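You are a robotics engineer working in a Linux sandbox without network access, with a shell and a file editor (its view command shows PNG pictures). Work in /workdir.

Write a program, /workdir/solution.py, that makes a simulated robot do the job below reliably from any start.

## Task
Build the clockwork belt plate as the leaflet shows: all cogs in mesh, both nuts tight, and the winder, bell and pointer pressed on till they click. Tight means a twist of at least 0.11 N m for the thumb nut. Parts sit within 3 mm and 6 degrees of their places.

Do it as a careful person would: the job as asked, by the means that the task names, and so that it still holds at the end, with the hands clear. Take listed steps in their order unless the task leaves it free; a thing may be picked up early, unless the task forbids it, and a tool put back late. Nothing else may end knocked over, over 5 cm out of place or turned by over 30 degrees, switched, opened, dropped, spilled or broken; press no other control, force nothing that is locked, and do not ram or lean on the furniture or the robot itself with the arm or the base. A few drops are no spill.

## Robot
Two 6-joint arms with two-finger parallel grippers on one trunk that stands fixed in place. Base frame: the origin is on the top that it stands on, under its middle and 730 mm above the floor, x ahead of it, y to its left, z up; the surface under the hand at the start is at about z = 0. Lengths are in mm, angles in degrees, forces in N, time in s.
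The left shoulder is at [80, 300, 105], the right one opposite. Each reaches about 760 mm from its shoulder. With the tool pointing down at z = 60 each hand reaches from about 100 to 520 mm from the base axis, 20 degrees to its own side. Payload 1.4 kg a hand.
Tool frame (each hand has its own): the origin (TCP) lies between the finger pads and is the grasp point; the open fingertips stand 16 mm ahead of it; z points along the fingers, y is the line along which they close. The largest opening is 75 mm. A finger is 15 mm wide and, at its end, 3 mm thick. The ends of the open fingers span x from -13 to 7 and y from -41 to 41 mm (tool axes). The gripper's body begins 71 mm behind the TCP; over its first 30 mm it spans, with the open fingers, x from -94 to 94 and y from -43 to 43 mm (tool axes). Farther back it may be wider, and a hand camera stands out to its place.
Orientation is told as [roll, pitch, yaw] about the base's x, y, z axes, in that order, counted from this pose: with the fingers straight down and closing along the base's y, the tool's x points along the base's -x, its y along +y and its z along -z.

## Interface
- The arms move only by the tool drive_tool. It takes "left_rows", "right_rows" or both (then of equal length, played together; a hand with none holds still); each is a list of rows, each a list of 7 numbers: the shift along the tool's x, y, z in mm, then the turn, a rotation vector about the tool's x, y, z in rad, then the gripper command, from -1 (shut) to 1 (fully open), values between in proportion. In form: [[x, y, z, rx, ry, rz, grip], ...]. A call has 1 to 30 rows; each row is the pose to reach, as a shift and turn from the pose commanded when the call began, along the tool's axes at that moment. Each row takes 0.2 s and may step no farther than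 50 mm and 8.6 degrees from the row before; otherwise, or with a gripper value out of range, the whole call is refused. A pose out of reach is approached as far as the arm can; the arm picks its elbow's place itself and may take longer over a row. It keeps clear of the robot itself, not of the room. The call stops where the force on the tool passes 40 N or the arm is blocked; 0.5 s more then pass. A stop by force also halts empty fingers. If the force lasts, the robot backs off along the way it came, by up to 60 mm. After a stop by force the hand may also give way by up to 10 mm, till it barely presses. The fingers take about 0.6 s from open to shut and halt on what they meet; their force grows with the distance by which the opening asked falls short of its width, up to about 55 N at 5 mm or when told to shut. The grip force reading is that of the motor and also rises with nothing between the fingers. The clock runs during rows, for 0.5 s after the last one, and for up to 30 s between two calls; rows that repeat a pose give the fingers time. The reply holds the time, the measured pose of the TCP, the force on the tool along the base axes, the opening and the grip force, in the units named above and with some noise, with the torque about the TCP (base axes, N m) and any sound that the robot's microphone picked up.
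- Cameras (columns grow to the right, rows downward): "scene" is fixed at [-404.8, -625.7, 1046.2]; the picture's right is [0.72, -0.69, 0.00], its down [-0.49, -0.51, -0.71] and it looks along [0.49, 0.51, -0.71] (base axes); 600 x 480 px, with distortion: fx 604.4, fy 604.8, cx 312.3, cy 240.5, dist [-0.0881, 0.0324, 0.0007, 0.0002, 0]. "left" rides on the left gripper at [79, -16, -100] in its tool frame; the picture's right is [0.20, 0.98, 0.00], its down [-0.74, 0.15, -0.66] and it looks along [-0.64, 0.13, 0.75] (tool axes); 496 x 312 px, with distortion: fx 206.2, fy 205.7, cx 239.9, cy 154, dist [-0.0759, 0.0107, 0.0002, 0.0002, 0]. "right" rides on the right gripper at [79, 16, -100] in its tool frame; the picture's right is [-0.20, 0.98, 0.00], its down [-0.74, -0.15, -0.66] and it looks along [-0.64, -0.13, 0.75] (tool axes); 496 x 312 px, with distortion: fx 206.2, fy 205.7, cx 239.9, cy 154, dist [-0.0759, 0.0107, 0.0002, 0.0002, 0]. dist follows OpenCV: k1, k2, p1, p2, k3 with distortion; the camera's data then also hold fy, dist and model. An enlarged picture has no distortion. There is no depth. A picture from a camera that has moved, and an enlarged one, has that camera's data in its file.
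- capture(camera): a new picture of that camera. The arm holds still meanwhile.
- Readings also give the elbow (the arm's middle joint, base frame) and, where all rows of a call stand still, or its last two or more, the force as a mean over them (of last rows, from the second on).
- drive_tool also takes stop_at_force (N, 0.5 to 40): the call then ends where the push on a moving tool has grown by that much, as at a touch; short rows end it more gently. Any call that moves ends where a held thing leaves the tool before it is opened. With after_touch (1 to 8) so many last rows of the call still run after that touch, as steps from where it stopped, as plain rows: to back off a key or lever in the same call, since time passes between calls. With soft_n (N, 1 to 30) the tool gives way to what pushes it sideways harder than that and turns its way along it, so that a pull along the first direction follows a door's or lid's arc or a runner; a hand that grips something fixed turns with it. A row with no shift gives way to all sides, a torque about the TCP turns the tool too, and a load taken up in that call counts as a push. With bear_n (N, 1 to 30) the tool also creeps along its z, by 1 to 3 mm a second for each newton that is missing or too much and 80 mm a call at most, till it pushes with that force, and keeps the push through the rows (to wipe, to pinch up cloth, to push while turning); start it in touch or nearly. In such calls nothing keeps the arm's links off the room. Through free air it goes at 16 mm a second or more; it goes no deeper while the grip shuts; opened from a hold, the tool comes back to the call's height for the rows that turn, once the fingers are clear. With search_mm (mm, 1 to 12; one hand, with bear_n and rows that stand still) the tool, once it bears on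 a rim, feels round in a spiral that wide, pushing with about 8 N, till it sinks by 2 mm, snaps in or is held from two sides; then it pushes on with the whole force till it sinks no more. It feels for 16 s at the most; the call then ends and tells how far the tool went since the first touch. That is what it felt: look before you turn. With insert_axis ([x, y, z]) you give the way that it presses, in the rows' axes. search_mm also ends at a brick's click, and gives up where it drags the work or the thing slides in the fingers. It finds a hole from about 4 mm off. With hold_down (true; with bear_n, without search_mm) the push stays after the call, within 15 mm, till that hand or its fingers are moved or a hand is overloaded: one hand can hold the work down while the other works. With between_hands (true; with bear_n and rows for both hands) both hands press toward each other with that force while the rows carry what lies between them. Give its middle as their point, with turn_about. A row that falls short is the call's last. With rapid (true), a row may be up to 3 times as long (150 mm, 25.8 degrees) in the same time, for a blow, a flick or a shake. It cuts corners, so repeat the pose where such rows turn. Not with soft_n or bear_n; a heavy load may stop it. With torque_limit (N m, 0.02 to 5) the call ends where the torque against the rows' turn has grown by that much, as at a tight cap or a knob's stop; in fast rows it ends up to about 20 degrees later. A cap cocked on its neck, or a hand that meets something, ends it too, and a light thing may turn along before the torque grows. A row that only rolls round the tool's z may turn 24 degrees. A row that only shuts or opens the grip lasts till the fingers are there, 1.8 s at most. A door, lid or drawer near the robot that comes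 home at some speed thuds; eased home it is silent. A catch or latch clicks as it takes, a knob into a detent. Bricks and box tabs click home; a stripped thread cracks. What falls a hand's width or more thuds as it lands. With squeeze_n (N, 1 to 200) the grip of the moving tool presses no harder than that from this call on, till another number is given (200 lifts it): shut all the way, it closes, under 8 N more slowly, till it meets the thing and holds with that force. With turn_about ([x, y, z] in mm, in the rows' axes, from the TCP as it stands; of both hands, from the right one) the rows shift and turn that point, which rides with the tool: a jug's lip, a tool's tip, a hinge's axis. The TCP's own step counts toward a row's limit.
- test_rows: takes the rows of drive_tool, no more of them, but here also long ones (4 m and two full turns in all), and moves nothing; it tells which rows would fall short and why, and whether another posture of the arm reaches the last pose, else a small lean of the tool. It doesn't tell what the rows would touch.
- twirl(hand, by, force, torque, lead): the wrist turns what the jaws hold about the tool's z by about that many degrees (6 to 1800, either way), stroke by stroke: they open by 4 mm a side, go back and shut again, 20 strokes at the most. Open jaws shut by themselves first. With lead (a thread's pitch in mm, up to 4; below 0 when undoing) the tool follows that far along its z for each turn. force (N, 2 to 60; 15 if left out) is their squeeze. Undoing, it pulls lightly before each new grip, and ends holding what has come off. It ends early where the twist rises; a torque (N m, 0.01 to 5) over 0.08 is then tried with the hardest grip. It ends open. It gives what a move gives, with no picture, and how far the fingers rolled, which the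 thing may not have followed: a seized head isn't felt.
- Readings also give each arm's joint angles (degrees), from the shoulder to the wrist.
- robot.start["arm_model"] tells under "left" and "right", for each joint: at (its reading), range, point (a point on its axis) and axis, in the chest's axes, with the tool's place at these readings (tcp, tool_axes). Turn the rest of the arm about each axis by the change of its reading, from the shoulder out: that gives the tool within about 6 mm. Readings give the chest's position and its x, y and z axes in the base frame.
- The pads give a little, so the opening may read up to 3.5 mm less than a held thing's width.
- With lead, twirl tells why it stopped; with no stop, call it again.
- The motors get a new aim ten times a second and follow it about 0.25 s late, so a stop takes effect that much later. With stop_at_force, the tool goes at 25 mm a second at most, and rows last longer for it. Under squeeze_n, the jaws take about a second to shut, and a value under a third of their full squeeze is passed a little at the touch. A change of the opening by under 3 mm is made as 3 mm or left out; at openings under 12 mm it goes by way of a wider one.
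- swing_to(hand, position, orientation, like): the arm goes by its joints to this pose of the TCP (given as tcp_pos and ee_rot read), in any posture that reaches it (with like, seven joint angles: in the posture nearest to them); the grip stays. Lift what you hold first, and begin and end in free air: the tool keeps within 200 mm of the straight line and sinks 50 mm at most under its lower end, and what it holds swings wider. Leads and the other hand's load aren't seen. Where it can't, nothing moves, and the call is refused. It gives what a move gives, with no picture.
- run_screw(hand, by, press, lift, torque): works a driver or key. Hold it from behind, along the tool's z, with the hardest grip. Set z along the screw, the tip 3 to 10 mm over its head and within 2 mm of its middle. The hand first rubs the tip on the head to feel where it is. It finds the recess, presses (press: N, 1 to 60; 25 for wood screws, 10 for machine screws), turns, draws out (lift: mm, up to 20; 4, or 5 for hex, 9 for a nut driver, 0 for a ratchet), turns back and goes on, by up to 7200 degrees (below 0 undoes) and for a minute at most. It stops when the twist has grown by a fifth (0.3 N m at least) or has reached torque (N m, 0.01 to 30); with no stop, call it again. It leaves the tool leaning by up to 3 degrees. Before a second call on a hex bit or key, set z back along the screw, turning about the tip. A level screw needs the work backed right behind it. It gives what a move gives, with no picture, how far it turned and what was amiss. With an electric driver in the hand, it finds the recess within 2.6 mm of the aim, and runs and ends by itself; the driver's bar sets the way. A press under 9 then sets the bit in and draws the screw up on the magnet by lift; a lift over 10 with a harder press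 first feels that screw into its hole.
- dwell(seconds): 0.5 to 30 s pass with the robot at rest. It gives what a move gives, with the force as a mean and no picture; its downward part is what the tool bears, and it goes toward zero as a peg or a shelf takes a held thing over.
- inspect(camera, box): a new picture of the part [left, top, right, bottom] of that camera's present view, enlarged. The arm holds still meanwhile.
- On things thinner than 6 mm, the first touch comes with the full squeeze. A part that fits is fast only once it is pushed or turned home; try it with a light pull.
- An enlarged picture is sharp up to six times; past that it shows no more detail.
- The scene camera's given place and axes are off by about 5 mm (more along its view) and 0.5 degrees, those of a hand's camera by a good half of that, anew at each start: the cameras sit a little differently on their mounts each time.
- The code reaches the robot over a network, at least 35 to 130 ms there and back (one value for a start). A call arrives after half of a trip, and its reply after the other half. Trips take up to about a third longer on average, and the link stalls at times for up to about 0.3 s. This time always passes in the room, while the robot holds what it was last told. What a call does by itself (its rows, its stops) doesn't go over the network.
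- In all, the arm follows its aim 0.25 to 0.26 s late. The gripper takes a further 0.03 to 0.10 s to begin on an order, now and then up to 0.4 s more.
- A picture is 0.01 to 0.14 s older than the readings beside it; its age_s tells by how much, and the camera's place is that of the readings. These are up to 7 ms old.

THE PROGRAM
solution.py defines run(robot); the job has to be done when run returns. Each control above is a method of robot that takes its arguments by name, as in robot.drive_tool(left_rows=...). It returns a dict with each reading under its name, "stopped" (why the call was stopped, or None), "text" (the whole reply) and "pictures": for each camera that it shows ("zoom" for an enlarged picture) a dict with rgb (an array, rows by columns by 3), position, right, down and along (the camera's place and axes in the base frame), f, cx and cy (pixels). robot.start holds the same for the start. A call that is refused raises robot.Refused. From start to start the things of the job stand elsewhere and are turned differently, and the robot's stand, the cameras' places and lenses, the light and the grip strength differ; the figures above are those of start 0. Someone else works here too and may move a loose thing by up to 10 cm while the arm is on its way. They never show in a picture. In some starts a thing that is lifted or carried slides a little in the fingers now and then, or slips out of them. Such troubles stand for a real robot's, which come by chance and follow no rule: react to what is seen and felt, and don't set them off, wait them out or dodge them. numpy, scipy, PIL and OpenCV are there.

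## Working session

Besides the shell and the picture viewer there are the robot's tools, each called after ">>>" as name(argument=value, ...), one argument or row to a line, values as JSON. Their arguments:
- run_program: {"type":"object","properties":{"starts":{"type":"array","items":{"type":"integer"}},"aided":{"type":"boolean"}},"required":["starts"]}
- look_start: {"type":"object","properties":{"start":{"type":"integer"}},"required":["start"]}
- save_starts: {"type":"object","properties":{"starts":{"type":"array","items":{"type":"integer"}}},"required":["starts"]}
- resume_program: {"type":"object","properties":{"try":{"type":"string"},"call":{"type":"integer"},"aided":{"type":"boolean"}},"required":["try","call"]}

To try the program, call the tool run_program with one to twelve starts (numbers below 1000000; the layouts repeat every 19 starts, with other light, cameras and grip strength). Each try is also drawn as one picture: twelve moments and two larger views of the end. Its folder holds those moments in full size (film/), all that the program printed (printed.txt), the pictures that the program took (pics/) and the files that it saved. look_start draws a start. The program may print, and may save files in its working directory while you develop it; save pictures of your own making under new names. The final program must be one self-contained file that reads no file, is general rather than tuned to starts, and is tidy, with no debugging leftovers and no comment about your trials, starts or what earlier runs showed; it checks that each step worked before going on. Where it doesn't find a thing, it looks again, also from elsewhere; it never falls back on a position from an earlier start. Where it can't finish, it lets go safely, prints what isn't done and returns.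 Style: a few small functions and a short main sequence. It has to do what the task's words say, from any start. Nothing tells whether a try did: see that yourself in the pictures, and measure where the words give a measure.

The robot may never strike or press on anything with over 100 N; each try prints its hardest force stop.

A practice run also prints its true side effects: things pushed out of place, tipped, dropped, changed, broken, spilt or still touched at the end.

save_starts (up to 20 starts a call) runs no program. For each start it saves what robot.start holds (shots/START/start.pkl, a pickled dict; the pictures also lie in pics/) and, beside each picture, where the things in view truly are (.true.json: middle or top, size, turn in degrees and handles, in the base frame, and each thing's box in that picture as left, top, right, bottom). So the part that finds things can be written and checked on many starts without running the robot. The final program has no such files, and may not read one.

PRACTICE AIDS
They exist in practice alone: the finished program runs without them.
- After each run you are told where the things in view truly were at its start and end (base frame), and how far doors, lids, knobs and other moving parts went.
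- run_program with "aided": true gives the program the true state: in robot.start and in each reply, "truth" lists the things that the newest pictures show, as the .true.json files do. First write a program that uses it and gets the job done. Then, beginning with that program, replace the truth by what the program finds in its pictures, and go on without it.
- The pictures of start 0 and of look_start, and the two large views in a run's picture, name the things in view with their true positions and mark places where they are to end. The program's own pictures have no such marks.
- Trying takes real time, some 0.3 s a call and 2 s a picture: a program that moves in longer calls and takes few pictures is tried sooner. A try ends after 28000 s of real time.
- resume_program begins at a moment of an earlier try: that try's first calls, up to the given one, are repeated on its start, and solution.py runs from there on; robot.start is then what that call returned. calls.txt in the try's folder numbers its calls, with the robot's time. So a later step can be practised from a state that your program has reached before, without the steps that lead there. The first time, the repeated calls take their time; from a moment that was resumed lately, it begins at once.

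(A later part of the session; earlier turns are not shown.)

```bash
cd /workdir && cat src/i_skill.py src/j_fit.py src/k_main.py
```

```text
# ---------------------------------------------------------------- looking closely

def outline_points(part, pose, margin=4.0):
    points = part.shape.edges[:, :3]
    return apply(pose, (points[::5, None] + corners([-margin] * 3, [margin] * 3) * 0.6).reshape(-1, 3))


def lookout(bench, arm, spot, columns):
    """The effort and the joint angles for a look down at a spot."""
    x, y, _ = spot - arm_base(arm.hand)
    poses = [shift(*spot[:2]) @ turn(Z, math.degrees(math.atan2(y, x)) + yaw) @ DOWN for yaw in (0, 45, -45, 90, -90)]
    return min(((effort(bench, arm, columns, arm.pose_at(q), 0, 75) + 0.01 * math.hypot(x, y), q)
                for q in map(arm.raised, poses)), key=lambda option: option[0])


def sweep(bench, part):
    """Looks for a part with the hands' cameras, first where the scene camera sees worst."""
    columns = bench.columns(part)
    starts = [spot for name, spot in bench.missed if name == part.name] or [arm_base("left")]
    spots = [apply(bench.board, spot) for spot in grid(*SEARCH_AREA, 135)]
    for spot in sorted(spots, key=lambda spot: norm(spot - starts[-1])):
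        cost, q, arm = min(((*lookout(bench, arm, spot, columns), arm) for arm in bench.arms),
                           key=lambda option: option[0] + 4 * option[2].parked)
        if cost == math.inf:
            continue
        take_over(bench, arm)
        arm.opening = 75.0
        arm.travel(q)
        view = arm.look(spot + corners([-130, -130, 0], [130, 130, 30]), 0.5)
        cover(view, bench.landmarks(), bench.plate)
        for other in bench.parts:
            if other.pose is not None and not other.on_pin and view.grain(other.pose[:3, 3]) > 0.1:
                cover(view, other.shape, other.pose)
        search(bench, view, [other for other in bench.parts if other.pose is None and not other.on_pin],
               [spot + near for near in grid([-130, -130], [130, 130], 90)])
        if part.pose is not None:
            return


def sight_loose(bench, arm, part):
    """Looks closely at a loose part and notes its pose; gives by how much the arm sees it too high."""
    view, finds = arm.look(outline_points(part, part.pose, 20), 0.3), []
    for candidate in part, *twins(part, bench.parts):
        pose, share = find_part(view, candidate, bench, [centre(part, part.pose)], 22, [3, 3, 6, 2, 2, 10])
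        if share > SURE and abs(afloat(bench, candidate, pose)) < 15:
            finds.append((share - 0.02 * abs(afloat(bench, candidate, pose)), candidate, pose))
    _, found, pose = max(finds, key=lambda find: find[0], default=(0, None, None))
    if found is not part:
        bench.missed.append((part.name, part.pose[:3, 3]))
        part.pose = None
        if found:
            part.pose, found.pose = found.pose, pose
        raise Trouble(f"the {part.name} is not where it was")
    if part.radius < 30:
        pose = refine(arm.look(outline_points(part, pose), 0.15), part.shape, pose, [2, 2, 2, 2, 2, 5])
    pose = levelled(pose, pose[2, 3]) if tilt(pose) < 5 else pose
    error = afloat(bench, part, pose)
    part.pose = shift(z=-error) @ pose
    print("  loose", pose[:3, 3], error)
    return error


def sight_held(arm, part, felt=False):
    """Sees anew how a part sits in the hand; its distance from the camera stays if that has been felt."""
    expected = arm.pose @ arm.grip
    view = arm.look(outline_points(part, expected), 0.3 if part.kind == "bar" else max(0.12, part.radius / 120))
    pose, share = find_held(view, part, expected, pitch_axis=arm.pose[:3, 1])
    if share < SURE - 0.1:
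        raise Trouble(f"the {part.name} is not seen in the hand")
    ray = unit(expected[:3, 3] - view.eye)
    arm.grip = inv(arm.pose) @ shift(*felt * ray * (ray @ (expected - pose)[:3, 3])) @ pose


def sight_on_pin(bench, arm, part):
    """Looks at a part on its pin and notes its pose; gives by how much the arm sees it too high."""
    view, plate = sight_plate(bench, arm)
    bench.plate, home = levelled(plate), plate @ part.home(part.yaw)
    pose, share = find_held(view, part, home, (1, 1, 3, 1, 1, 15))
    if share > SURE - 0.1:
        sight, middle = unit(apply(pose, part.height / 2 * Z) - view.eye), apply(home, part.height / 2 * Z)
        (height, _), miss, *_ = np.linalg.lstsq(np.column_stack([Z, -sight]), view.eye - middle)
        print("  check", share, height, miss, tilt(inv(home) @ pose), heading(inv(plate) @ pose))
        if miss < 5:
            part.yaw, part.unseen = heading(inv(plate) @ pose), 0
            part.pose = levelled(plate @ part.home(part.yaw), part.seat + height)
            return home[2, 3] - part.seat
    part.unseen += 1
    if part.unseen > 1 and not (part.fast and part.kind in (*CAPS, "nut")):
        part.pose, part.yaw, part.fast, part.unseen = None, None, False, 0
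    raise Trouble(f"the {part.name} is not seen on its pin")


# ---------------------------------------------------------------- picking and putting

def close_on(arm, width, pose):
    """Shuts the fingers on a part that is at this pose."""
    grip = inv(arm.pose) @ pose
    arm.set_opening(0)
    if abs(arm.width + 1.5 - width) > 3.5:
        arm.set_opening(width + 2 * SPARE)
        raise Trouble("the fingers missed the part")
    grip[1, 3] = 0
    arm.grip = grip


def grab(bench, arm, errand, sight):
    """Looks at the errand's part from just over it and takes it; gives by how much the arm sees it too high."""
    take_over(bench, arm)
    part = errand.part
    for attempt in range(4):
        _, grasp, width = errand.grasp(arm, part.pose)
        if grasp is None:
            raise Trouble(f"there is no way to take the {part.name}")
        hover = arm.raised(grasp, grasp[2, 3] + 35)
        if attempt == 3 or attempt and abs(hover - arm.q).max() < 17:
            break
        arm.opening = 75.0
        arm.travel(hover)
        error = sight(bench, arm, part)
    arm.opening = width + 2 * SPARE
    arm.approach(shift(z=error) @ grasp, tolerance=1.2)
    errand.planned = errand.target(arm, inv(grasp) @ part.pose, width)[1]
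    close_on(arm, width, shift(z=error) @ part.pose)
    return error


def pick(bench, arm, errand):
    grab(bench, arm, errand, sight_loose)
    arm.source, spot = arm.pose, errand.part.pose[:2, 3]
    for other in bench.parts:  # its twin may have been noted at the same place
        if other.pose is not None and not other.on_pin and norm(other.pose[:2, 3] - spot) < 10:
            other.pose = None
    arm.lift(20)
    sight_held(arm, errand.part)


def let_go(arm, height=25):
    arm.set_opening(arm.width + 8.5)
    arm.grip = None
    arm.lift(height)


def put_down(arm, part, goal):
    """Sets the held part down with the tool at this pose."""
    arm.travel(arm.joints_for(shift(z=20) @ goal))
    arm.slide(shift(z=-6) @ goal)
    part.pose = goal @ arm.grip
    let_go(arm)


def fetch(bench, part):
    """Takes a part in a way that suits its pin, by way of another place if need be; gives the arm and the yaw."""
    for _ in range(3):
        errand = mounting(bench, part)
        cost, arm = errand.best_arm(part.pose)
        print(part.name, part.pose[:3, 3], arm.hand, cost)
        if cost < 29:
            pick(bench, arm, errand)
            return arm, heading(inv(bench.plate) @ errand.destination(arm))
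        arm, errand = plan_relay(bench, part)
        pick(bench, arm, errand)
        put_down(arm, part, errand.destination(arm) @ inv(arm.grip))
    raise Trouble(f"the {part.name} stays out of reach")
# ---------------------------------------------------------------- fitting

TIGHT = 0.28  # N m; well over what is asked, as the reading is a rough one
BEARING = 12.0  # N; keeps the plate from turning along with a nut
GIVE = 1.0  # by so much the arm yields, unread, to a light touch
# A camera tells depth badly, so a part first feels the pin's top beside its hole. Then it is tried at these
# offsets, along and across the line of sight.
PROBE = 0, 4
OFFSETS = PROBE, (0, 0), (1.5, 0), (-1.5, 0), PROBE, (0, 0), (0, 1.5), (0, -1.5), (3, 0), (-3, 0)
# For each cog: its teeth, the cog on the plate that they mesh with, and that one's teeth.
MESHES = {"copper double cog": [(12, "large gold cog", 24)],
          "middle silver cog": [(16, "copper double cog", 20), (16, "gold double cog", 10)],
          "single copper cog": [(20, "gold double cog", 16)],
          "small silver cog": [(12, "single copper cog", 20)]}


def partner_yaw(pin, yaw, teeth, partner_pin, partner_teeth):
    x, y, _ = np.subtract(PINS[partner_pin], PINS[pin])
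    bearing = math.degrees(math.atan2(y, x))
    return bearing + 180 + (teeth * (bearing - yaw) - 180) / partner_teeth


def meshing_yaw(bench, part, yaw):
    """The yaw close to this one at which a cog's teeth fall between those of the cogs on the plate."""
    cogs = {other.name: (other.pin, other.yaw) for other in bench.parts}
    wishes = [(teeth, partner_yaw(*cogs[other], other_teeth, part.pin, teeth))
              for teeth, other, other_teeth in MESHES.get(part.name, ())]
    if part.name == "gold double cog":  # leaves room for the cog that goes between it and the copper one
        between = partner_yaw(*cogs["copper double cog"], 20, "back middle", 16)
        wishes = [(10, partner_yaw("back middle", between, 16, part.pin, 10))]
    if not wishes:
        return yaw
    phase = sum(np.exp(1j * math.radians(teeth * (wish - yaw))) for teeth, wish in wishes)
    return yaw + np.angle(phase, deg=True) / wishes[0][0]


def height_over(arm, pose):
    """How far the held part still is over this pose."""
    return (arm.pose @ arm.grip)[2, 3] - pose[2, 3]


def sink(arm, part, home, reach):
    """Lowers the held part onto its pin from close above; gives how far it went down past the pin's top."""
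    goal = shift(z=part.drop) @ home @ inv(arm.grip)
    holes = [apply(arm.grip, y * Y) for y in ((-76, 76) if part.kind == "bar" else (0,))]
    arm.approach(shift(z=3.5) @ goal, holes, *((1.5, 2) if reach < 9 else (0.7, 4)))
    arm.slide(shift(z=-reach) @ goal, speed=3)
    print("  depth", reach, part.drop - height_over(arm, home), (arm.pose @ arm.grip - home)[:2, 3])
    return part.drop - height_over(arm, home)


def thread_on(bench, arm, part, yaw):
    """Carries a held part over its pin and starts it on it; gives its home as the arm sees it."""
    yaw = meshing_yaw(bench, part, yaw)
    arm.travel(arm.joints_for(shift(z=part.drop + 12) @ bench.plate @ part.home(yaw) @ inv(arm.grip)))
    for offset in OFFSETS:
        before, probing = arm.grip, offset == PROBE
        sight_held(arm, part, felt=not probing)
        view, plate = sight_plate(bench, arm, held=part)
        bench.plate = levelled(plate)
        yaw = meshing_yaw(bench, part, yaw + heading(inv(before) @ arm.grip) * (part.kind == "cog"))
        home = plate @ part.home(yaw)
        sight = unit((home - view.pose)[:3, 3] * [1, 1, 0])
        home = shift(*offset @ np.array([sight, np.cross(Z, sight)])) @ home
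        depth = sink(arm, part, home, 6.5 if probing else 9)
        if probing:
            arm.grip = inv(arm.pose) @ along_sight(arm.eye, arm.pose @ arm.grip, np.clip(depth - GIVE, -4, 4))
        elif depth > (3.4 if part.kind == "nut" else 5.5):
            part.yaw, part.pose = yaw, bench.plate @ part.home(yaw)
            return home
        arm.lift(19)
    raise Trouble(f"the {part.name} does not go on its pin")


def seat(bench, arm, part, home):
    """Lowers a part to its seat; a cog that lands on teeth is lifted and turned a little."""
    pitch = 360 / MESHES[part.name][0][0] if part.name in MESHES else 0
    for step in (0, 0.2, -0.2, 0.4, -0.4, 0.1, -0.1, 0.3, -0.3, 0.5) if pitch else (0, 0):
        goal = home @ turn(Z, step * pitch) @ inv(arm.grip)
        if step:
            arm.slide(at(arm.pose_at(arm.goal), goal[:3, 3] + 8.5 * Z), rest=0)
            arm.slide(shift(z=8.5) @ goal, rest=0)
        arm.slide(shift(z=-1.5) @ goal, speed=4)
        print("  seat", step, height_over(arm, home), arm.reply[arm.hand + "_force"])
        if height_over(arm, home) < 3:
            return True
    return False


def press(bench, arm, part, home):
    """Turns a cap its way and pushes it down, harder and harder; True if it clicks."""
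    clicks = arm.clicks
    sight_held(arm, part)
    arm.slide(shift(z=1.5) @ home @ inv(arm.grip), speed=4)
    for force in 8, 14, 18, 22, 26, 29:
        arm.send([arm.aim] * 3, push=[force - 3, force, force])
        print("  press", force, height_over(arm, home), (arm.pose @ arm.grip - home)[:2, 3], heading(inv(home) @ arm.pose @ arm.grip), arm.reply[arm.hand + "_force"])
        if arm.clicks > clicks:
            break
    arm.send([arm.aim] * 3, push=[force * 2 / 3, force / 3, 0])
    return arm.clicks > clicks


def stroke_range(arm, grasp):
    """The longest run of clockwise turns of a grasp about its own axis that the arm can follow."""
    bearing = heading(grasp @ DOWN) - SIDE[arm.hand] * arm.joints_for(grasp)[5]
    poses = [at(turn(Z, bearing + angle), grasp[:3, 3]) @ DOWN for angle in range(112, -113, -7)]
    runs = itertools.groupby(poses, key=lambda pose: slack(arm.joints_for(pose)) > 3)
    return max((list(run) for fine, run in runs if fine), key=len, default=[grasp])


def twist(arm):
    """The clockwise torque that the hand puts on what it holds."""
    return arm.reply[arm.hand + "_torque"][2]


def tighten(arm):
    """Turns on in small steps for as long as the nut resists; True once it is tight."""
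    for _ in range(15):
        last = twist(arm)
        arm.move([arm.joints_for(arm.pose_at(arm.goal) @ turn(Z, 4))], rest=2, learn=0, push=BEARING)
        print("  twist", twist(arm), arm.aim - arm.q, arm.q[5])
        if min(last, twist(arm)) > TIGHT or twist(arm) < 0.1:
            break
    return min(last, twist(arm)) > TIGHT


def stroke(arm, poses, pace):
    """Turns a held nut through these poses of the tool, bearing down on it; True if it has come tight."""
    route = [arm.joints_for(pose) for pose in poses[::-pace][::-1]]
    for _ in range(10):
        route = [q for q in route if (arm.q[5] - q[5]) * SIDE[arm.hand] > 4]
        if not route:
            return False
        arm.send([arm.aim], push=BEARING)
        try:
            arm.move(route, spin=25, learn=0, push=BEARING, torque_limit=TIGHT + 0.04)
            if twist(arm) < 0.13:
                return False
        except Stopped:
            arm.send([arm.aim], push=BEARING)
        if tighten(arm):
            return True
    return False


def screw_down(bench, arm, part, home):
    """Runs a held nut down its post, stroke by stroke; True once it is tight."""
    poses, left = stroke_range(arm, arm.pose), 360 * height_over(arm, home)
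    for _ in range(40):
        first = arm.q[5]
        tight = stroke(arm, poses, 2 if left > 200 else 1)
        left -= abs(arm.q[5] - first)
        print("  stroke", first, arm.q[5], left, twist(arm))
        arm.send([arm.aim])
        if tight:
            return True
        arm.set_opening(part.hold.width + 2 * SPARE)
        grasp = bench.plate @ part.home(0) @ shift(z=21.5) @ DOWN
        arm.move([arm.joints_for(shift(z=4) @ pose) for pose in stroke_range(arm, grasp)[::3][::-1]], spin=25)
        _, plate = sight_plate(bench, arm)
        bench.plate = levelled(plate)
        poses = stroke_range(arm, plate @ part.home(0) @ shift(z=21.5) @ DOWN)
        arm.approach(poses[0], tolerance=1.8, tries=2)
        close_on(arm, part.hold.width, plate @ part.home(0))
        poses = [shift(*(arm.pose - poses[0])[:3, 3]) @ pose for pose in poses]
    return False


def take_on_pin(bench, part):
    """Grips a part from above that sits on its pin; gives the arm and the part's home as that arm sees it."""
    def final_yaw():
        return {"bar": 0, "pointer": -90, "winder": 180 * round(part.yaw / 180)}.get(part.kind, part.yaw)

    errand = Errand(bench, part, [bench.plate @ part.home(final_yaw())], 10)
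    cost, arm = errand.best_arm(part.pose)
    error = grab(bench, arm, errand, sight_on_pin)
    return arm, shift(*part.pose[:2, 3], part.seat + error) @ turn(Z, heading(bench.plate) + final_yaw())


def fit(bench, part):
    """Brings a part to its pin, or takes it anew there, and makes it fast; then looks whether it is home."""
    if part.on_pin:
        arm, home = take_on_pin(bench, part)
    else:
        arm, yaw = fetch(bench, part)
        home = thread_on(bench, arm, part, yaw)
    upright = tilt(arm.grip) > (176 if part.kind == "nut" else 140)
    if upright:
        part.fast |= (screw_down if part.kind == "nut" else press if part.kind in CAPS else seat)(bench, arm, part, home)
    part.yaw = heading(inv(bench.plate) @ arm.pose @ arm.grip)
    let_go(arm, part.drop + 10)
    sight_on_pin(bench, arm, part)
    part.fitted = part.fast and part.pose[2, 3] < part.seat + 2.5
    if upright and not part.fitted:
        raise Trouble(f"the {part.name} has not gone home")
# ---------------------------------------------------------------- the job

TRIES = 7


def locate(bench, part):
    if part.pose is None or bench.plate_lost:
        survey(bench)
    if part.pose is None:
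        sweep(bench, part)
    if part.pose is None:
        raise Trouble(f"the {part.name} is not found")


def free_hands(bench, part):
    """Puts back what a hand still holds, unless it is on its pin, and lifts the open hands."""
    for arm in bench.arms:
        if arm.opening == 0 and arm.width > 2 and not part.on_pin:
            put_down(arm, part, arm.source)
        elif not arm.parked:
            arm.grip = None
            arm.set_opening(max(arm.opening, arm.width + 8.5))
            arm.move([arm.raised(arm.pose)], speed=15)


def install(bench, part):
    clear = True
    while not part.fitted:
        if part.setbacks == TRIES:
            raise Trouble(f"the {part.name} could not be fitted")
        try:
            clear or free_hands(bench, part)
            clear = True
            locate(bench, part)
            fit(bench, part)
        except (Trouble, bench.robot.Refused) as trouble:
            print(f"Setback: {trouble}.")
            part.setbacks, clear = part.setbacks + 1, False
    bench.missed.clear()
```

```bash
cd /workdir && cat dev/log.py dev/m1.py dev/x5.py dev/ed.py dev/lib.py; cat res.sh lg.sh; ls; nproc
```

```text
# ---- development logging
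import pickle, os
np.set_printoptions(precision=2,suppress=True,linewidth=200)
_N=[0]; _T0=time.time(); _print=print
def print(*a,**k):
    with open('log.txt','a') as f: _print(*a,file=f)
def _shot(view,shape,pose,tag,size=420):
    u=projected(view,shape,pose)[1] if pose is not None else np.zeros((0,2))
    im=view.rgb[:,:,::-1].copy(); k=2 if im.shape[1]<700 else 1
    im=cv2.resize(im,None,fx=k,fy=k,interpolation=cv2.INTER_CUBIC)
    for p in (u+.5)*k-.5: cv2.circle(im,tuple(int(x) for x in np.round(p*16)),14,(255,255,0),-1,cv2.LINE_AA,4)
    _N[0]+=1; name=f'v{_N[0]:03d}_{tag}'.replace(' ','_'); cv2.imwrite(name+'.jpg',im); return name
def _keep(_name,view,**k):
    pickle.dump(dict(png=cv2.imencode('.png',view.rgb)[1],pose=view.pose,focal=view.focal,centre=view.centre,
        screens=[getattr(s,'keywords',None) for s in view.screens],**k),open(_name+'.pkl','wb'))
_fh=find_held
def find_held(view,part,expected,*a,**k):
    pose,share=_fh(view,part,expected,*a,**k); n=_shot(view,part.shape,pose,'held '+part.name); _keep(n,view,expected=expected,found=pose,name=part.name)
    print('   ',n,'%.2f'%share,None if pose is None else np.r_[pose[:3,3]-expected[:3,3],to_vector(inv(expected)@pose)[3:]]); return pose,share
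_fp=find_plate
def find_plate(view,shape,guesses,reach,*a,**k):
    pose,share=_fp(view,shape,guesses,reach,*a,**k)
    if reach<=15:
        n=_shot(view,shape,pose,'plate'); print('   ',n,'%.2f'%share,to_vector(pose),len(projected(view,shape,pose)[0]))
    return pose,share
_fq=find_part
def find_part(view,part,bench,spots,reach,*a,**k):
    pose,share=_fq(view,part,bench,spots,reach,*a,**k)
    if reach>15:
        n='scene '+part.name
        if view.focal<2000 and view.eye[2]<500: n=_shot(view,part.shape,pose,'loose '+part.name); _keep(n,view,spots=spots,plate=bench.plate,found=pose,name=part.name)
        print('   ',n,'%.2f'%share,None if pose is None else (pose[:3,3],round(tilt(pose),1)))
    return pose,share
_se=search
def search(bench,view,*a,**k):
    if view.eye[2]>500 and not os.path.exists('mosaic.pkl'): _keep('mosaic',view,plate=bench.plate)
    return _se(bench,view,*a,**k)
_cal=calibrate
def calibrate(bench,arm):
    _cal(bench,arm); print('    errors',arm.hand,arm.errors,[apply(arm.mount,t)-FINGERTIP for t in arm.finger_sightings])
class Counted:
    def __init__(s,robot,n=0): s.t=0; print(time.ctime()); s.r,s.n,s.start,s.Refused=robot,n,robot.start,robot.Refused
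    def __getattr__(s,name):
        f=getattr(s.r,name)
        def call(**k):
            r=f(**k); s.n+=1; s.t=r.get('time',s.t)
            extra=[l for l in r['text'].split('\n') if not l.startswith(('left','right','time:','chest'))]
            if name not in('inspect','capture') and (extra or r.get('stopped')): print('    !',s.n,name,r.get('stopped'),extra)
            return r
        return call
def save_state(bench,i):
    r=bench.robot; bench.robot=None
    for a in bench.arms: a.robot=None
    st=dict(plate=bench.plate,parts=[(p.pose,p.yaw,p.fast,p.fitted) for p in bench.parts],arms=[dict(a.__dict__) for a in bench.arms],n=r.n,i=i,start=r.start,extra={k:v for k,v in bench.__dict__.items() if k not in('robot','parts','arms','plate')})
    pickle.dump(st,open(f'state{i:02d}.pkl','wb')); bench.robot=r
    for a in bench.arms: a.robot=r
    print(f'== step {i} {bench.parts[i].name if i<15 else ""}: call {r.n}, {time.time()-_T0:.0f} s, sim {r.t:.0f}')
def load_state(robot,path):
    st=pickle.load(open(path,'rb')); r=Counted(robot,st['n']); r.start=st['start']
    b=Bench.__new__(Bench); b.robot,b.parts,b.plate,b.arms=r,leaflet(),st['plate'],[]; b.__dict__.update(st['extra'])
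    for p,t in zip(b.parts,st['parts']): p.pose,p.yaw,p.fast,p.fitted=t
    for d in st['arms']:
        a=Arm.__new__(Arm); a.__dict__.update(d); a.robot=r; a.command=d.get('command',a.aim); b.arms.append(a)
    return b,st['i']
def truth(robot,*names):
    r=robot.capture(camera='left'); r2=robot.capture(camera='scene'); seen=[]
    T=r.get('truth',[]),r2.get('truth',[])
    for t in T:
        for o in (t if isinstance(t,list) else t.get('things',[])):
            line=(o['name'],o.get('centre'),o.get('yaw'),o.get('tilt'))
            if any(n in o['name'] for n in names) and line not in seen: seen.append(line)
    print('    truth',seen)
_SL=[]; _send=Arm.send
def _s2(self,aims,**k):
    try: _send(self,aims,**k)
    finally:
        _SL.append((self.hand,self.q,self.command,self.reply[self.hand+'_force'],self.reply[self.hand+'_torque'])); pass
Arm.send=_s2
TRIES=5
def run(robot):
    import traceback
    bench=Bench(Counted(robot)); fails=0
    for i,part in enumerate(bench.parts):
        save_state(bench,i)
        try: install(bench,part)
        except Exception:
            print('FAILED',part.name,traceback.format_exc()[-400:]); fails+=1
            try: free_hands(bench,part)
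            except Exception: print(traceback.format_exc()[-400:])
            if fails>1: break
    save_state(bench,15)
    for arm in bench.arms: arm.park()
    _print('fitted',''.join(str(p.setbacks) if p.fitted else 'X' for p in bench.parts))
def on_axis(view, pose, home, part):
    middle = apply(pose, part.height / 2 * Z)
    sight = unit(middle - view.eye)
    A = np.column_stack([Z, -sight]); b = middle - apply(home, part.height / 2 * Z)
    (h, t), *_ = np.linalg.lstsq(A, b)
    return np.r_[part.drop - h, t, norm(A @ [h, t] - b), tilt(inv(home) @ pose)]
def trial(bench, arm, part, yaw, offset):
    arm.approach(shift(z=part.drop + 7) @ bench.plate @ part.home(yaw) @ inv(arm.grip), tries=1)
    sight_held(arm, part)
    view, plate = sight_plate(bench, arm, held=part)
    bench.plate = levelled(plate)
    home = plate @ part.home(yaw)
    sight = unit((home - view.pose)[:3, 3] * [1, 1, 0]); B = np.array([sight, np.cross(Z, sight)])
    aim = shift(*offset @ B) @ home
    goal = shift(z=part.drop) @ aim @ inv(arm.grip)
    holes = [apply(arm.grip, y * Y) for y in ((-76, 76) if part.kind == "bar" else (0,))]
    arm.approach(shift(z=3.5) @ goal, holes, 0.8, 3)
    gap = B @ (arm.pose @ arm.grip - home)[:3, 3]; tl = tilt(inv(home) @ arm.pose @ arm.grip)
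    D = lambda: part.drop - height_over(arm, home)
    arm.slide(shift(z=-3) @ goal, speed=3); d = [D()]
    arm.send([arm.aim] * 4, push=[2, 4, 5, 5]); d.append(D()); push = 5
    if d[-1] < 4:
        ring = [arm.aim + arm.strain(arm.aim, 1.5 * np.array([math.cos(a), math.sin(a), 0])) for a in np.radians(np.arange(0, 540, 45))]
        arm.send(ring + [arm.aim] * 2, push=5); d.append(D())
    try:
        sight_held(arm, part); view, plate2 = sight_plate(bench, arm, held=part)
        h2 = plate2 @ part.home(yaw); P = arm.pose @ arm.grip
        vis = on_axis(view, P, h2, part)
        top = along_sight(view.eye, P, h2[2, 3] + part.drop - 0.5 - P[2, 3])
        vis = vis, 'raw', np.r_[B @ (P - h2)[:3, 3], h2[2, 3] + part.drop - P[2, 3]], 'top', B @ (top - h2)[:3, 3], 'plate', np.r_[B @ (h2 - home)[:3, 3], (h2 - home)[2, 3]]
    except Trouble as e: vis = e,
    print('TRIAL', part.name, offset, 'gap', gap, 'tilt %.1f' % tl, 'depth', np.array(d), 'vis', *vis)
    arm.send([arm.aim])
    return d[-1], home
def run(robot):
    import traceback
    bench = Bench(Counted(robot)); survey(bench)
    plan = PLAN[LAYOUT(robot)]
    for i, offs in plan:
        part = bench.parts[i]
        try:
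            locate(bench, part)
            arm, yaw = fetch(bench, part)
            arm.travel(arm.joints_for(shift(z=part.drop + 12) @ bench.plate @ part.home(yaw) @ inv(arm.grip)))
            for k, o in enumerate(offs):
                d, home = trial(bench, arm, part, yaw, o)
                if arm.clicks: break
                if k < len(offs) - 1: arm.lift(15)
            part.yaw = yaw; arm.clicks = 0
            let_go(arm, part.drop + 10)
            try: sight_on_pin(bench, arm, part); part.fitted = part.kind != 'bar'
            except Trouble as e: print(e)
        except Exception:
            print('FAILED', part.name, traceback.format_exc()[-600:]); free_hands(bench, part)
OF = [(0, 0), (1.5, 0), (-1.5, 0), (0, 1.5), (0, -1.5), (0, 0)]
def LAYOUT(robot):
    return int(abs(robot.start['pictures']['scene']['position'][0]) * 10) % 4
PLAN = [[(7, OF), (14, OF)], [(12, OF), (0, OF)], [(2, OF), (12, OF)], [(9, OF), (14, OF)]]
def sub(f,a,b,n=1):
    import glob; f=glob.glob(f'/workdir/src/{f}_*.py')[0] if len(f)==1 else f
    s=open(f).read(); assert a in s,(f,a); open(f,'w').write(s.replace(a,b) if n==0 else s.replace(a,b,n))
def cut(f,a,b,new):
    import glob; f=glob.glob(f'/workdir/src/{f}_*.py')[0] if len(f)==1 else f
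    s=open(f).read(); i=s.index(a); j=s.index(b,i) if b else len(s); open(f,'w').write(s[:i]+new+s[j:])
import glob,pickle,sys,time,json
def load(letters):
    g={}
    for p in letters:
        for f in glob.glob(f'/workdir/src/{p}_*.py'): exec(compile(open(f).read(),f,'exec'),g)
    return g
globals().update({k:v for k,v in load('abcdefghijk').items() if not k.startswith('__')})
np.set_printoptions(precision=2,suppress=True,linewidth=200)
def picview(p,pose=None): return View(np.maximum(p['rgb'],1),camera_pose(p) if pose is None else pose,p['f'],np.array([p['cx'],p['cy']]))
def overlay(v,items,size=400,margin=15,box=None):
    U=[projected(v,s,T)[1] for s,T in items]; A=np.vstack(U+[v.pixels(T[:3,3])[None] for s,T in items])
    c=(A.min(0)+A.max(0))/2; h=np.ptp(A,axis=0).max()/2+margin; k=size/2/h
    M=np.array([[k,0,size/2-k*c[0]],[0,k,size/2-k*c[1]]])
    im=cv2.warpAffine(v.rgb[:,:,::-1].copy(),M,(size,size),flags=cv2.INTER_CUBIC)
    for u,col in zip(U,itertools.cycle([(255,255,0),(255,0,255),(0,255,0)])):
        for p in u@M[:,:2].T+M[:,2]: cv2.circle(im,tuple(int(x) for x in np.round(p*16)),14,col,-1,cv2.LINE_AA,4)
    return im
def sheet(ims,cols,name='/workdir/view/a.png'):
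    ims=list(ims)
    while len(ims)%cols: ims.append(0*ims[0])
    cv2.imwrite(name,np.vstack([np.hstack(ims[i:i+cols]) for i in range(0,len(ims),cols)]))
def label(im,t):
    cv2.putText(im,t,(3,14),0,.45,(0,0,0),3); cv2.putText(im,t,(3,14),0,.45,(255,255,255),1); return im
def bundle(views,poses,make,par,free,doubt,reaches=(1.2,.8,.5,.4,.4,.4),sig=1.):
    par=dict(par); g0=list(poses); poses=list(poses); ch=np.zeros((len(poses),6))
    for reach in reaches:
        Js,rs,Ws,wins=[],[],[],[]
        sh=make(**par)
        alts=[make(**{**par,f:par[f]+1e-3}) for f in free]
        for i,(v,T) in enumerate(zip(views,poses)):
            P,u,n=projected(v,sh,T); gr=v.grain(T[:3,3]); win=max(1.5,reach/gr)
            o,s=v.edges(u,n,round(win)); J=np.zeros((len(P),len(free)+6*len(poses)))
            for k,a in enumerate(alts):
                u2=projected(v,a,T)[1]; j=norm(u[:,None]-u2[None],axis=2).argmin(1); d=((u2[j]-u)*n).sum(1)/1e-3
                J[:,k]=np.where(abs(d)<30/gr,d,0)
            ac=np.column_stack([((v.pixels(P+.01*a)-u)*n).sum(1)/.01 for a in(X,Y,Z)])
            S=np.hstack([ac,np.radians(np.cross(P-T[:3,3],ac))]); J[:,len(free)+6*i:][:,:6]=S
            Js.append(J); rs.append(o+S@ch[i]); Ws.append(np.minimum(s/.5,1)**2*4); wins.append(0*o+win)
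        J=np.vstack(Js); r,W,win=map(np.concatenate,(rs,Ws,wins)); x=np.r_[np.zeros(len(free)),ch.ravel()]
        pr=np.diag(1/np.square(np.r_[[sig]*len(free),np.tile(doubt,len(poses))]))
        for it in range(5):
            w=W/(1+((r-J@x)/(.5*win))**2)**2; x=np.linalg.solve(J.T*w@J+pr,J.T*w@r)
        for k,f in enumerate(free): par[f]+=x[k]
        ch=x[len(free):].reshape(-1,6); poses=[at(turn(c[3:],1)@G,G[:3,3]+c[:3]) for c,G in zip(ch,g0)]
    print({k:round(float(v),2) for k,v in par.items()},'rms %.2f'%np.sqrt((w*(r-J@x)**2).sum()/w.sum()),[round(float(agreement(v,make(**par),T).mean()),2) for v,T in zip(views,poses)])
    return par,poses
class FakeArm(Arm):
    def __init__(s,hand): s.hand=hand; s.lens=np.eye(4); s.set_errors(np.zeros(15)); s.goal=REST
def layout(n):
    th={}
    for c in('scene','left','right'):
        for t in json.load(open(f'/workdir/shots/{n}/pics/000_{c}.true.json'))['things']: th[(t['name'],tuple(t['centre']))]=t
    th=list(th.values()); b=Bench.__new__(Bench); b.parts=leaflet(); b.arms=[FakeArm(h) for h in SIDE]; b.missed=[]
    c=[t for t in th if 'plate' in t['name']][0]['centre']; b.board=b.plate=shift(c[0]+1.1,c[1]-.5)
    for p in b.parts:
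        t=next((t for t in th if t['name']==p.name),None)
        if t is None: continue
        th.remove(t); c=t['centre']; z=t['foot_top_z'][0]
        if t['tilt']>5 and p.kind!='winder': z=9
        if p.kind=='winder': z=float(min(9,ground(b,np.array(c))))
        p.pose=shift(c[0],c[1],z)@turn(Z,t['yaw']+(90 if p.kind in('bar','winder') else 0))
        if p.kind=='winder': p.pose=p.pose@ON_ITS_SIDE
    return b
def lean(T): return '%+.0f'%math.copysign(180-tilt(T),-T[2,0])
def loadview(f):
    d=pickle.load(open(f,'rb')); return View(cv2.imdecode(d['png'],1),d['pose'],d['focal'],d['centre']),d
#!/bin/bash
# res.sh rundir step last [template]
sed "s#STATE#$1/state$(printf %02d $2).pkl#; s#LAST#$3#" /workdir/dev/${4:-r}.py > /workdir/dev/_r.py
cd /workdir && python3 build.py $(ls src/*.py) dev/log.py dev/_r.py && grep "== step $2 " runs/$1/log.txt
#!/usr/bin/env python3
import sys,glob,re
d=sorted(glob.glob('/workdir/runs/'+sys.argv[1])+glob.glob('/workdir/runs/'+sys.argv[1]+'_*'))[0]
a=sys.argv[2] if len(sys.argv)>2 else '.'; b=sys.argv[3] if len(sys.argv)>3 else None
on=False
for l in open(d+'/log.txt'):
    if on and b and re.search(b,l): break
    on=on or bool(re.search(a,l))
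    if not on or l.startswith('    scene') and float(re.search(r' (-?\d\.\d\d) ',l).group(1))>.6: continue
    l=re.sub(r'np\.float64|array','',l); l=re.sub(r'(\.\d\d)\d+',r'\1',l); l=re.sub(r'[(),]','',l); l=re.sub(r' +',' ',l)
    l=l.replace('the commanded pose is now the measured one','').replace('butterfly_','').replace('[ ','[').replace(' ]',']')
    print(l.rstrip()[:150])
build.py
dev
lg.sh
pics
res.sh
runs
shots
solution.py
src
src_old1
src_old2
src_old3
start0
tools_m.py
view
2
```

```bash
cd /workdir && grep -l -E "thud|left the tool|slipped|leaves" runs/*/log.txt; grep -h -E "thud|left the|slipp" runs/*/log.txt | cut -c1-260 | head -20; ls runs | tail -50 | tr '\n' ' '
```

```text
runs/021_start9/log.txt
runs/023_start1/log.txt
runs/023_start10/log.txt
runs/026_start26/log.txt
runs/026_start31/log.txt
runs/026_start33/log.txt
runs/027_start1/log.txt
    ! 63 drive_tool stopped in row 4 (left hand): the held thing left the tool; the commanded pose is now the measured one ['stopped in row 4 (left hand): the held thing left the tool; the commanded pose is now the measured one']
Setback: the left arm stopped: stopped in row 4 (left hand): the held thing left the tool; the commanded pose is now the measured one.
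    ! 126 drive_tool stopped in row 4 (left hand): the held thing left the tool; the commanded pose is now the measured one ['stopped in row 4 (left hand): the held thing left the tool; the commanded pose is now the measured one']
Setback: the left arm stopped: stopped in row 4 (left hand): the held thing left the tool; the commanded pose is now the measured one.
    ! 124 drive_tool stopped in row 2 (left hand): the held thing left the tool; the commanded pose is now the measured one ['stopped in row 2 (left hand): the held thing left the tool; the commanded pose is now the measured one']
Setback: the left arm stopped: stopped in row 2 (left hand): the held thing left the tool; the commanded pose is now the measured one.
    ! 104 drive_tool stopped in row 5 (left hand): the held thing left the tool; the commanded pose is now the measured one ['stopped in row 5 (left hand): the held thing left the tool; the commanded pose is now the measured one']
Setback: the left arm stopped: stopped in row 5 (left hand): the held thing left the tool; the commanded pose is now the measured one.
    ! 135 drive_tool stopped in row 6 (left hand): the held thing left the tool; the commanded pose is now the measured one ['stopped in row 6 (left hand): the held thing left the tool; the commanded pose is now the measured one']
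Setback: the left arm stopped: stopped in row 6 (left hand): the held thing left the tool; the commanded pose is now the measured one.
    ! 990 drive_tool stopped in row 3 (right hand): the held thing left the tool; the commanded pose is now the measured one ['stops so far: 1, the hardest at 40 N', 'stopped in row 3 (right hand): the held thing left the tool; the commanded pose is now the me
Setback: the right arm stopped: stopped in row 3 (right hand): the held thing left the tool; the commanded pose is now the measured one.
    ! 207 drive_tool stopped in row 4 (right hand): the held thing left the tool; the commanded pose is now the measured one ['stopped in row 4 (right hand): the held thing left the tool; the commanded pose is now the measured one']
<run_path>.Stopped: the right arm stopped: stopped in row 4 (right hand): the held thing left the tool; the commanded pose is now the measured one
016_start9 017_start9 018_start9 019_start9 020_start9 021_start16 021_start4 021_start9 022_start0 022_start7 023_start0 023_start1 023_start10 023_start14 023_start16 023_start18 023_start3 023_start7 024_start10 025_start1 025_start10 025_start5 026_start19 026_start21 026_start22 026_start24 026_start25 026_start26 026_start27 026_start29 026_start31 026_start32 026_start33 026_start34 027_start0 027_start1 027_start15 027_start16 027_start18 027_start4 027_start6 027_start9 028_start0 028_start1 028_start15 028_start16 028_start18 028_start4 028_start6 028_start9 
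```

```bash
cd /workdir && for d in runs/026_*; do echo $d $(grep -c Setback $d/log.txt); grep -E "Setback|FAILED" $d/log.txt | cut -c1-110 | uniq -c; done
```

```text
runs/026_start19 13
      1 Setback: the copper double cog is not where it was.
      1 Setback: the small silver cog is not where it was.
      1 Setback: the black pillar has not gone home.
      1 Setback: the left arm stopped: stopped in row 21 (left hand): the arm was blocked (arm near the robot's body);
      2 Setback: the left arm stopped: out of reach.
      1 Setback: the left arm stopped: stopped in row 10 (left hand): the arm was blocked (arm near the robot's body);
      1 Setback: the left arm stopped: out of reach.
      1 FAILED thumb nut Traceback (most recent call last):
      1 Setback: the left arm stopped: out of reach.
      2 Setback: the thumb nut is not where it was.
      2 Setback: the left arm stopped: out of reach.
      1 FAILED thumb nut Traceback (most recent call last):
runs/026_start21 2
      1 Setback: the cream collar is not where it was.
      1 Setback: the red pointer does not go on its pin.
runs/026_start22 14
      1 Setback: the small silver cog is not where it was.
      1 Setback: the black pillar does not go on its pin.
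      1 Setback: the black pillar has not gone home.
      1 Setback: the bridge bar has not gone home.
      4 Setback: the plate is not seen.
      1 FAILED bridge bar Traceback (most recent call last):
      6 Setback: the plate is not seen.
      1 FAILED thumb nut Traceback (most recent call last):
runs/026_start24 2
      2 Setback: the butterfly winder does not go on its pin.
runs/026_start25 3
      1 Setback: the black pillar is not seen on its pin.
      2 Setback: the bridge bar does not go on its pin.
runs/026_start26 20
      1 Setback: the left arm stopped: stopped in row 5 (left hand): the held thing left the tool; the commanded pose 
      4 Setback: the middle silver cog is not where it was.
      2 Setback: the single copper cog is not where it was.
      3 Setback: the black pillar is not where it was.
      5 Setback: there is no way to bring the butterfly winder within reach.
      1 FAILED butterfly winder Traceback (most recent call last):
      5 Setback: the right camera does not find the plate.
      1 FAILED silver bell Traceback (most recent call last):
runs/026_start27 5
      1 Setback: there is no way to take the gold double cog.
      1 Setback: there is no way to bring the gold double cog within reach.
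      1 Setback: there is no way to take the gold double cog.
      1 Setback: there is no way to bring the gold double cog within reach.
      1 Setback: there is no way to take the gold double cog.
      1 FAILED gold double cog Traceback (most recent call last):
      1 FAILED middle silver cog     wishes = [(teeth, partner_yaw(*cogs[other], other_teeth, part.pin, teeth))
runs/026_start29 1
      1 Setback: the butterfly winder does not go on its pin.
runs/026_start31 6
      1 Setback: the left arm stopped: stopped in row 6 (left hand): the held thing left the tool; the commanded pose 
      1 Setback: the large gold cog has not gone home.
      1 Setback: the right arm stopped: out of reach.
      1 Setback: the thumb nut does not go on its pin.
      2 Setback: the left arm stopped: out of reach.
runs/026_start32 2
      2 Setback: the red pointer does not go on its pin.
runs/026_start33 13
      1 Setback: the middle silver cog is not where it was.
      2 Setback: the black pillar is not seen on its pin.
      3 Setback: the black pillar is not where it was.
      1 FAILED black pillar Traceback (most recent call last):
      1 Setback: the butterfly winder does not go on its pin.
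      1 Setback: the right arm stopped: stopped in row 1 (right hand): the force on the tool passed its limit at 40 N 
      1 Setback: the right arm stopped: stopped in row 3 (right hand): the held thing left the tool; the commanded pos
      1 Setback: the plate is not seen.
      3 Setback: the red pointer has not gone home.
runs/026_start34 7
      1 Setback: the black pillar has not gone home.
      1 Setback: the black pillar is not seen on its pin.
      5 Setback: the butterfly winder does not go on its pin.
      1 FAILED butterfly winder Traceback (most recent call last):
```

```bash
cd /workdir && for d in 021_start9 023_start1 023_start10 026_start26 026_start31 026_start33 027_start1; do echo "=== $d"; grep -B7 -A6 "! .*left the tool" runs/$d/log.txt | grep -v "stops so far.*\]$" | sed 's/array//g; s/  */ /g' | cut -c1-170; done
```

```text
=== 021_start9
 v005_plate 0.85 [315.94 153.52 0.23 0.01 -0.04 0.89] 940
 v006_plate 0.76 [315.65 153.69 1.32 -0.28 0.08 0.6 ] 956
 v007_plate 0.80 [315.09 153.71 -0.61 0.05 -0.09 0.63] 864
 errors left [-0.12 -0.2 0.97 3.22 1.41 -0.51 11.75 0.99 -0.18 -0.56 -3.85 -2.66 -0.16 0.03 -0. ] [([ 0.03, 0. , -0.11]), ([-0.14, 0.07, 0.16]), ([ 0.03, 0.03, -0.08])]
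 v008_loose_red_pointer 0.76 (([495.16, 64.68, 12.15]), 0.8)
 loose [495.11 64.73 12.11] 3.111564539324993
 v009_held_red_pointer 0.75 [ 0.31 2.47 -2.39 0.47 0.19 -2.98]
 ! 63 drive_tool stopped in row 4 (left hand): the held thing left the tool; the commanded pose is now the measured one ['stopped in row 4 (left hand): the held thing lef
Setback: the left arm stopped: stopped in row 4 (left hand): the held thing left the tool; the commanded pose is now the measured one.
 v010_plate 0.79 [315.4 153.61 -0.05 -0. 0. 0.43] 1028
 scene gold double cog 0.78 (([339.94, 318.91, 8.79]), 0.2)
 scene large gold cog 0.94 (([342.38, -21.22, 9.59]), 0.1)
 scene butterfly winder 0.78 (([ 482.11, -108.8 , 17.34]), 102.1)
 scene copper double cog 0.94 (([230.55, -35.86, 9.21]), 0.3)
=== 023_start1
 v024_plate 0.67 [327.1 47.2 -0.46 -0.09 -0.35 -1.15] 1027
 v025_held_butterfly_winder 0.52 [-0.01 0.05 0.88 -0.22 -0.66 0.57]
 check 0.5248126 0.6032115885464895 [0.03] 0.7015579954049626 0.10976991074973065
== step 13 silver bell: call 118, 528 s, sim 193
silver bell [511.75 142.91 9.5 ] left 1.6065322328945573
 v026_loose_silver_bell 0.76 (([511.25, 143.53, 8.03]), 0.3)
 loose [511.26 143.56 8.08] -0.9226395417666922
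 ! 126 drive_tool stopped in row 4 (left hand): the held thing left the tool; the commanded pose is now the measured one ['stopped in row 4 (left hand): the held thing le
Setback: the left arm stopped: stopped in row 4 (left hand): the held thing left the tool; the commanded pose is now the measured one.
 v027_plate 0.77 [326.24 49.46 -0.05 0.01 0.03 -0.94] 1206
 scene copper double cog 0.86 (([380.57, 341.11, 8.64]), 0.3)
 scene silver bell 0.74 (([517.63, 147.84, 9.36]), 0.6)
silver bell [517.63 147.84 9.36] left 7.432791675516526
 v028_loose_silver_bell 0.73 (([518.03, 148.93, 10.94]), 0.8)
=== 023_start10
silver bell [491.76 347.34 9. ] left 1.7951663655205206
 v023_loose_silver_bell 0.85 (([492.45, 346.6 , 8.04]), 0.8)
 loose [492.41 346.69 8.09] -0.9074910485983025
Setback: the fingers missed the part.
silver bell [492.41 346.69 9. ] left 0.9027239554445157
 v024_loose_silver_bell 0.83 (([493.86, 348.2 , 7.89]), 0.7)
 loose [493.84 348.25 7.82] -1.1787168796770162
 ! 124 drive_tool stopped in row 2 (left hand): the held thing left the tool; the commanded pose is now the measured one ['stopped in row 2 (left hand): the held thing le
Setback: the left arm stopped: stopped in row 2 (left hand): the held thing left the tool; the commanded pose is now the measured one.
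the silver bell could not be fitted
== step 14 red pointer: call 127, 587 s, sim 210
red pointer [431.58 280.02 8.77] left 4.010327193659813
 v025_loose_red_pointer 0.89 (([429.78, 280.47, 9.22]), 0.2)
 loose [429.56 280.64 9.54] 0.5440592599311849
=== 026_start26
copper double cog [117.65 52.66 0.47] left 1.0719791956262914
 v024_loose_copper_double_cog 0.91 (([115.18, 54.89, 2.77]), 0.2)
 v025_loose_single_copper_cog 0.89 (([115.9 , 53.99, 10.59]), 2.3)
 loose [115.35 54.71 2.32] 2.3180639007398964
 gap [[-0.28 1.32 -0.37]] [ 0.14 -0.14 0.25 -0.01 0.19 -0.1 ] [ 0.7 1.38 3.03 -4.41 1.5 1.2 ]
 gap [[ 0.44 -0.91 0.27]] [-0.04 -0.04 -0.06 -0.12 0.01 0.02] [ 0.7 1.38 3.03 -4.41 1.5 1.2 ]
 v026_held_copper_double_cog 0.88 [ 0.61 -1.28 -0.37 -0.93 0.14 -0.74]
 ! 104 drive_tool stopped in row 5 (left hand): the held thing left the tool; the commanded pose is now the measured one ['stopped in row 5 (left hand): the held thing le
Setback: the left arm stopped: stopped in row 5 (left hand): the held thing left the tool; the commanded pose is now the measured one.
 v027_plate 0.66 [273.36 197.72 -0.5 -0. -0.03 0.08] 1117
 scene gold double cog 0.59 (([297.06, 360.49, 9.68]), 0.6)
 scene butterfly winder 0.65 (([449.75, 303.38, 38.69]), 118.9)
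 scene copper double cog 0.81 (([146.29, 45.65, 5.78]), 17.8)
 scene single copper cog 0.54 (([457.16, 180.36, 21.97]), 22.7)
=== 026_start31
large gold cog [ 334.07 -126.75 9.52] left 3.914473183936084
 v032_loose_large_gold_cog 0.89 (([ 331.51, -128.51, 12.9 ]), 0.5)
 loose [ 331.51 -128.51 12.9 ] 3.9022545080642725
 gap [[-1.87 2.11 -0.71]] [-0.02 -0.26 0.6 0.13 -0.1 0.26] [ 0.7 -0.75 5.71 -4.96 1.5 1.2 ]
 gap [[ 0.62 -1.24 2.51]] [-0.02 -0.17 -0.22 -0.04 -0.18 -0.25] [ 0.7 -0.75 5.71 -4.96 1.5 1.2 ]
 gap [[ 0.16 -0.67 -0.07]] [-0.02 -0.15 0.32 -0.39 -0.08 0.15] [ 0.7 -0.75 5.71 -4.96 1.5 1.2 ]
 v033_held_large_gold_cog 0.91 [-0.05 -0.24 0.5 -0.42 0. 0.32]
 ! 135 drive_tool stopped in row 6 (left hand): the held thing left the tool; the commanded pose is now the measured one ['stopped in row 6 (left hand): the held thing le
Setback: the left arm stopped: stopped in row 6 (left hand): the held thing left the tool; the commanded pose is now the measured one.
 v034_plate 0.79 [308.03 47.45 0.23 -0.01 0.01 0.05] 1088
 scene large gold cog 0.91 (([ 333.28, -125.65, 9.56]), 0.3)
large gold cog [ 333.28 -125.65 9.56] right 8.077438225972763
 v035_plate 0.67 [323.56 56.53 4.98 1.63 0.26 0.76] 983
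 v036_plate 0.77 [308.83 45.22 -0.54 0.07 0.3 -0.03] 998
=== 026_start33
 gap [[-1.02 -0.4 2.08]] [-0.08 -0.3 -0.66 1.45 -0.25 0.08] [ 0.7 2.76 3.07 -5.82 1.5 1.2 ]
 gap [[-2.38 -1.5 1.97]] [-0.03 -0.53 -0.66 1.97 -0.38 -0.5 ] [ 0.7 2.76 3.07 -5.82 1.5 1.2 ]
 gap [[-3.28 -1.94 1.68]] [ 0.12 -0.65 -0.57 2.13 -0.16 -0.22] [ 0.7 2.76 3.07 -5.82 1.5 1.2 ]
 gap [[-4.3 -3.28 1.24]] [-0.09 -0.78 -0.6 2.66 -0.49 -0.48] [ 0.7 2.76 3.07 -5.82 1.5 1.2 ]
Setback: the right arm stopped: stopped in row 1 (right hand): the force on the tool passed its limit at 40 N (the readings are from after the stop); the commanded pose i
Setback: the right arm stopped: stopped in row 3 (right hand): the held thing left the tool; the commanded pose is now the measured one.
butterfly winder [305.41 -94.75 18.35] right 21.044848263741105
=== 027_start1
 gap [[0.56 0.46 2.74]] [-0.05 -0.09 -0.51 0.39 -0.08 -0.04] [ 0.7 0.02 4.29 -4.31 1.5 1.2 ]
 gap [[0.12 0.02 0.22]] [-0.03 -0.12 0.12 -0.12 -0.04 -0.01] [ 0.7 0.02 4.29 -4.31 1.5 1.2 ]
 ! 200 drive_tool None ['the right tool went since the first touch: [0.5, -0.3, 0.0]']
 v045_held_red_pointer 0.73 [ 0.02 -0.06 -0. 0.08 -0.31 -0.06]
 v046_plate 0.76 [325.63 44.72 -0.74 0.02 0.21 -2.93] 283
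TRIAL red pointer (2.5, 0) 4 5 depth 2.0 -> 12.3 of 10.0 in 18.0 s moved [ 1.54 -3.28 -10.26 -0.67 -0.13 0.08] F [-0.1, 5.0, 5.9] vis [ 8.44 -2.14 0.3 0.58]
 truth [('belt plate', [320.0, 46.0, 36.0], -92.0, 0), ('red pointer', [301.0, -39.0, 46.0], -92.0, 2)]
 ! 207 drive_tool stopped in row 4 (right hand): the held thing left the tool; the commanded pose is now the measured one ['stopped in row 4 (right hand): the held thing 
FAILED red pointer te, speed, rest=rest, learn=0)
 ~~~~~~~~~^^^^^^^^^^^^^^^^^^^^^^^^^^^^^^^^^^
 File "solution.py", line 675, in move
 self.send(aims[1:] + aims[-1:] * rest, rapid=rapid, **options)
 ~~~~~~~~~^^^^^^^^^^^^^^^^^^^^^^^^^^^^^^^^^^^^^^^^^^^^^^^^^^^^^
 File "solution.py", line 1666, in _s2
```

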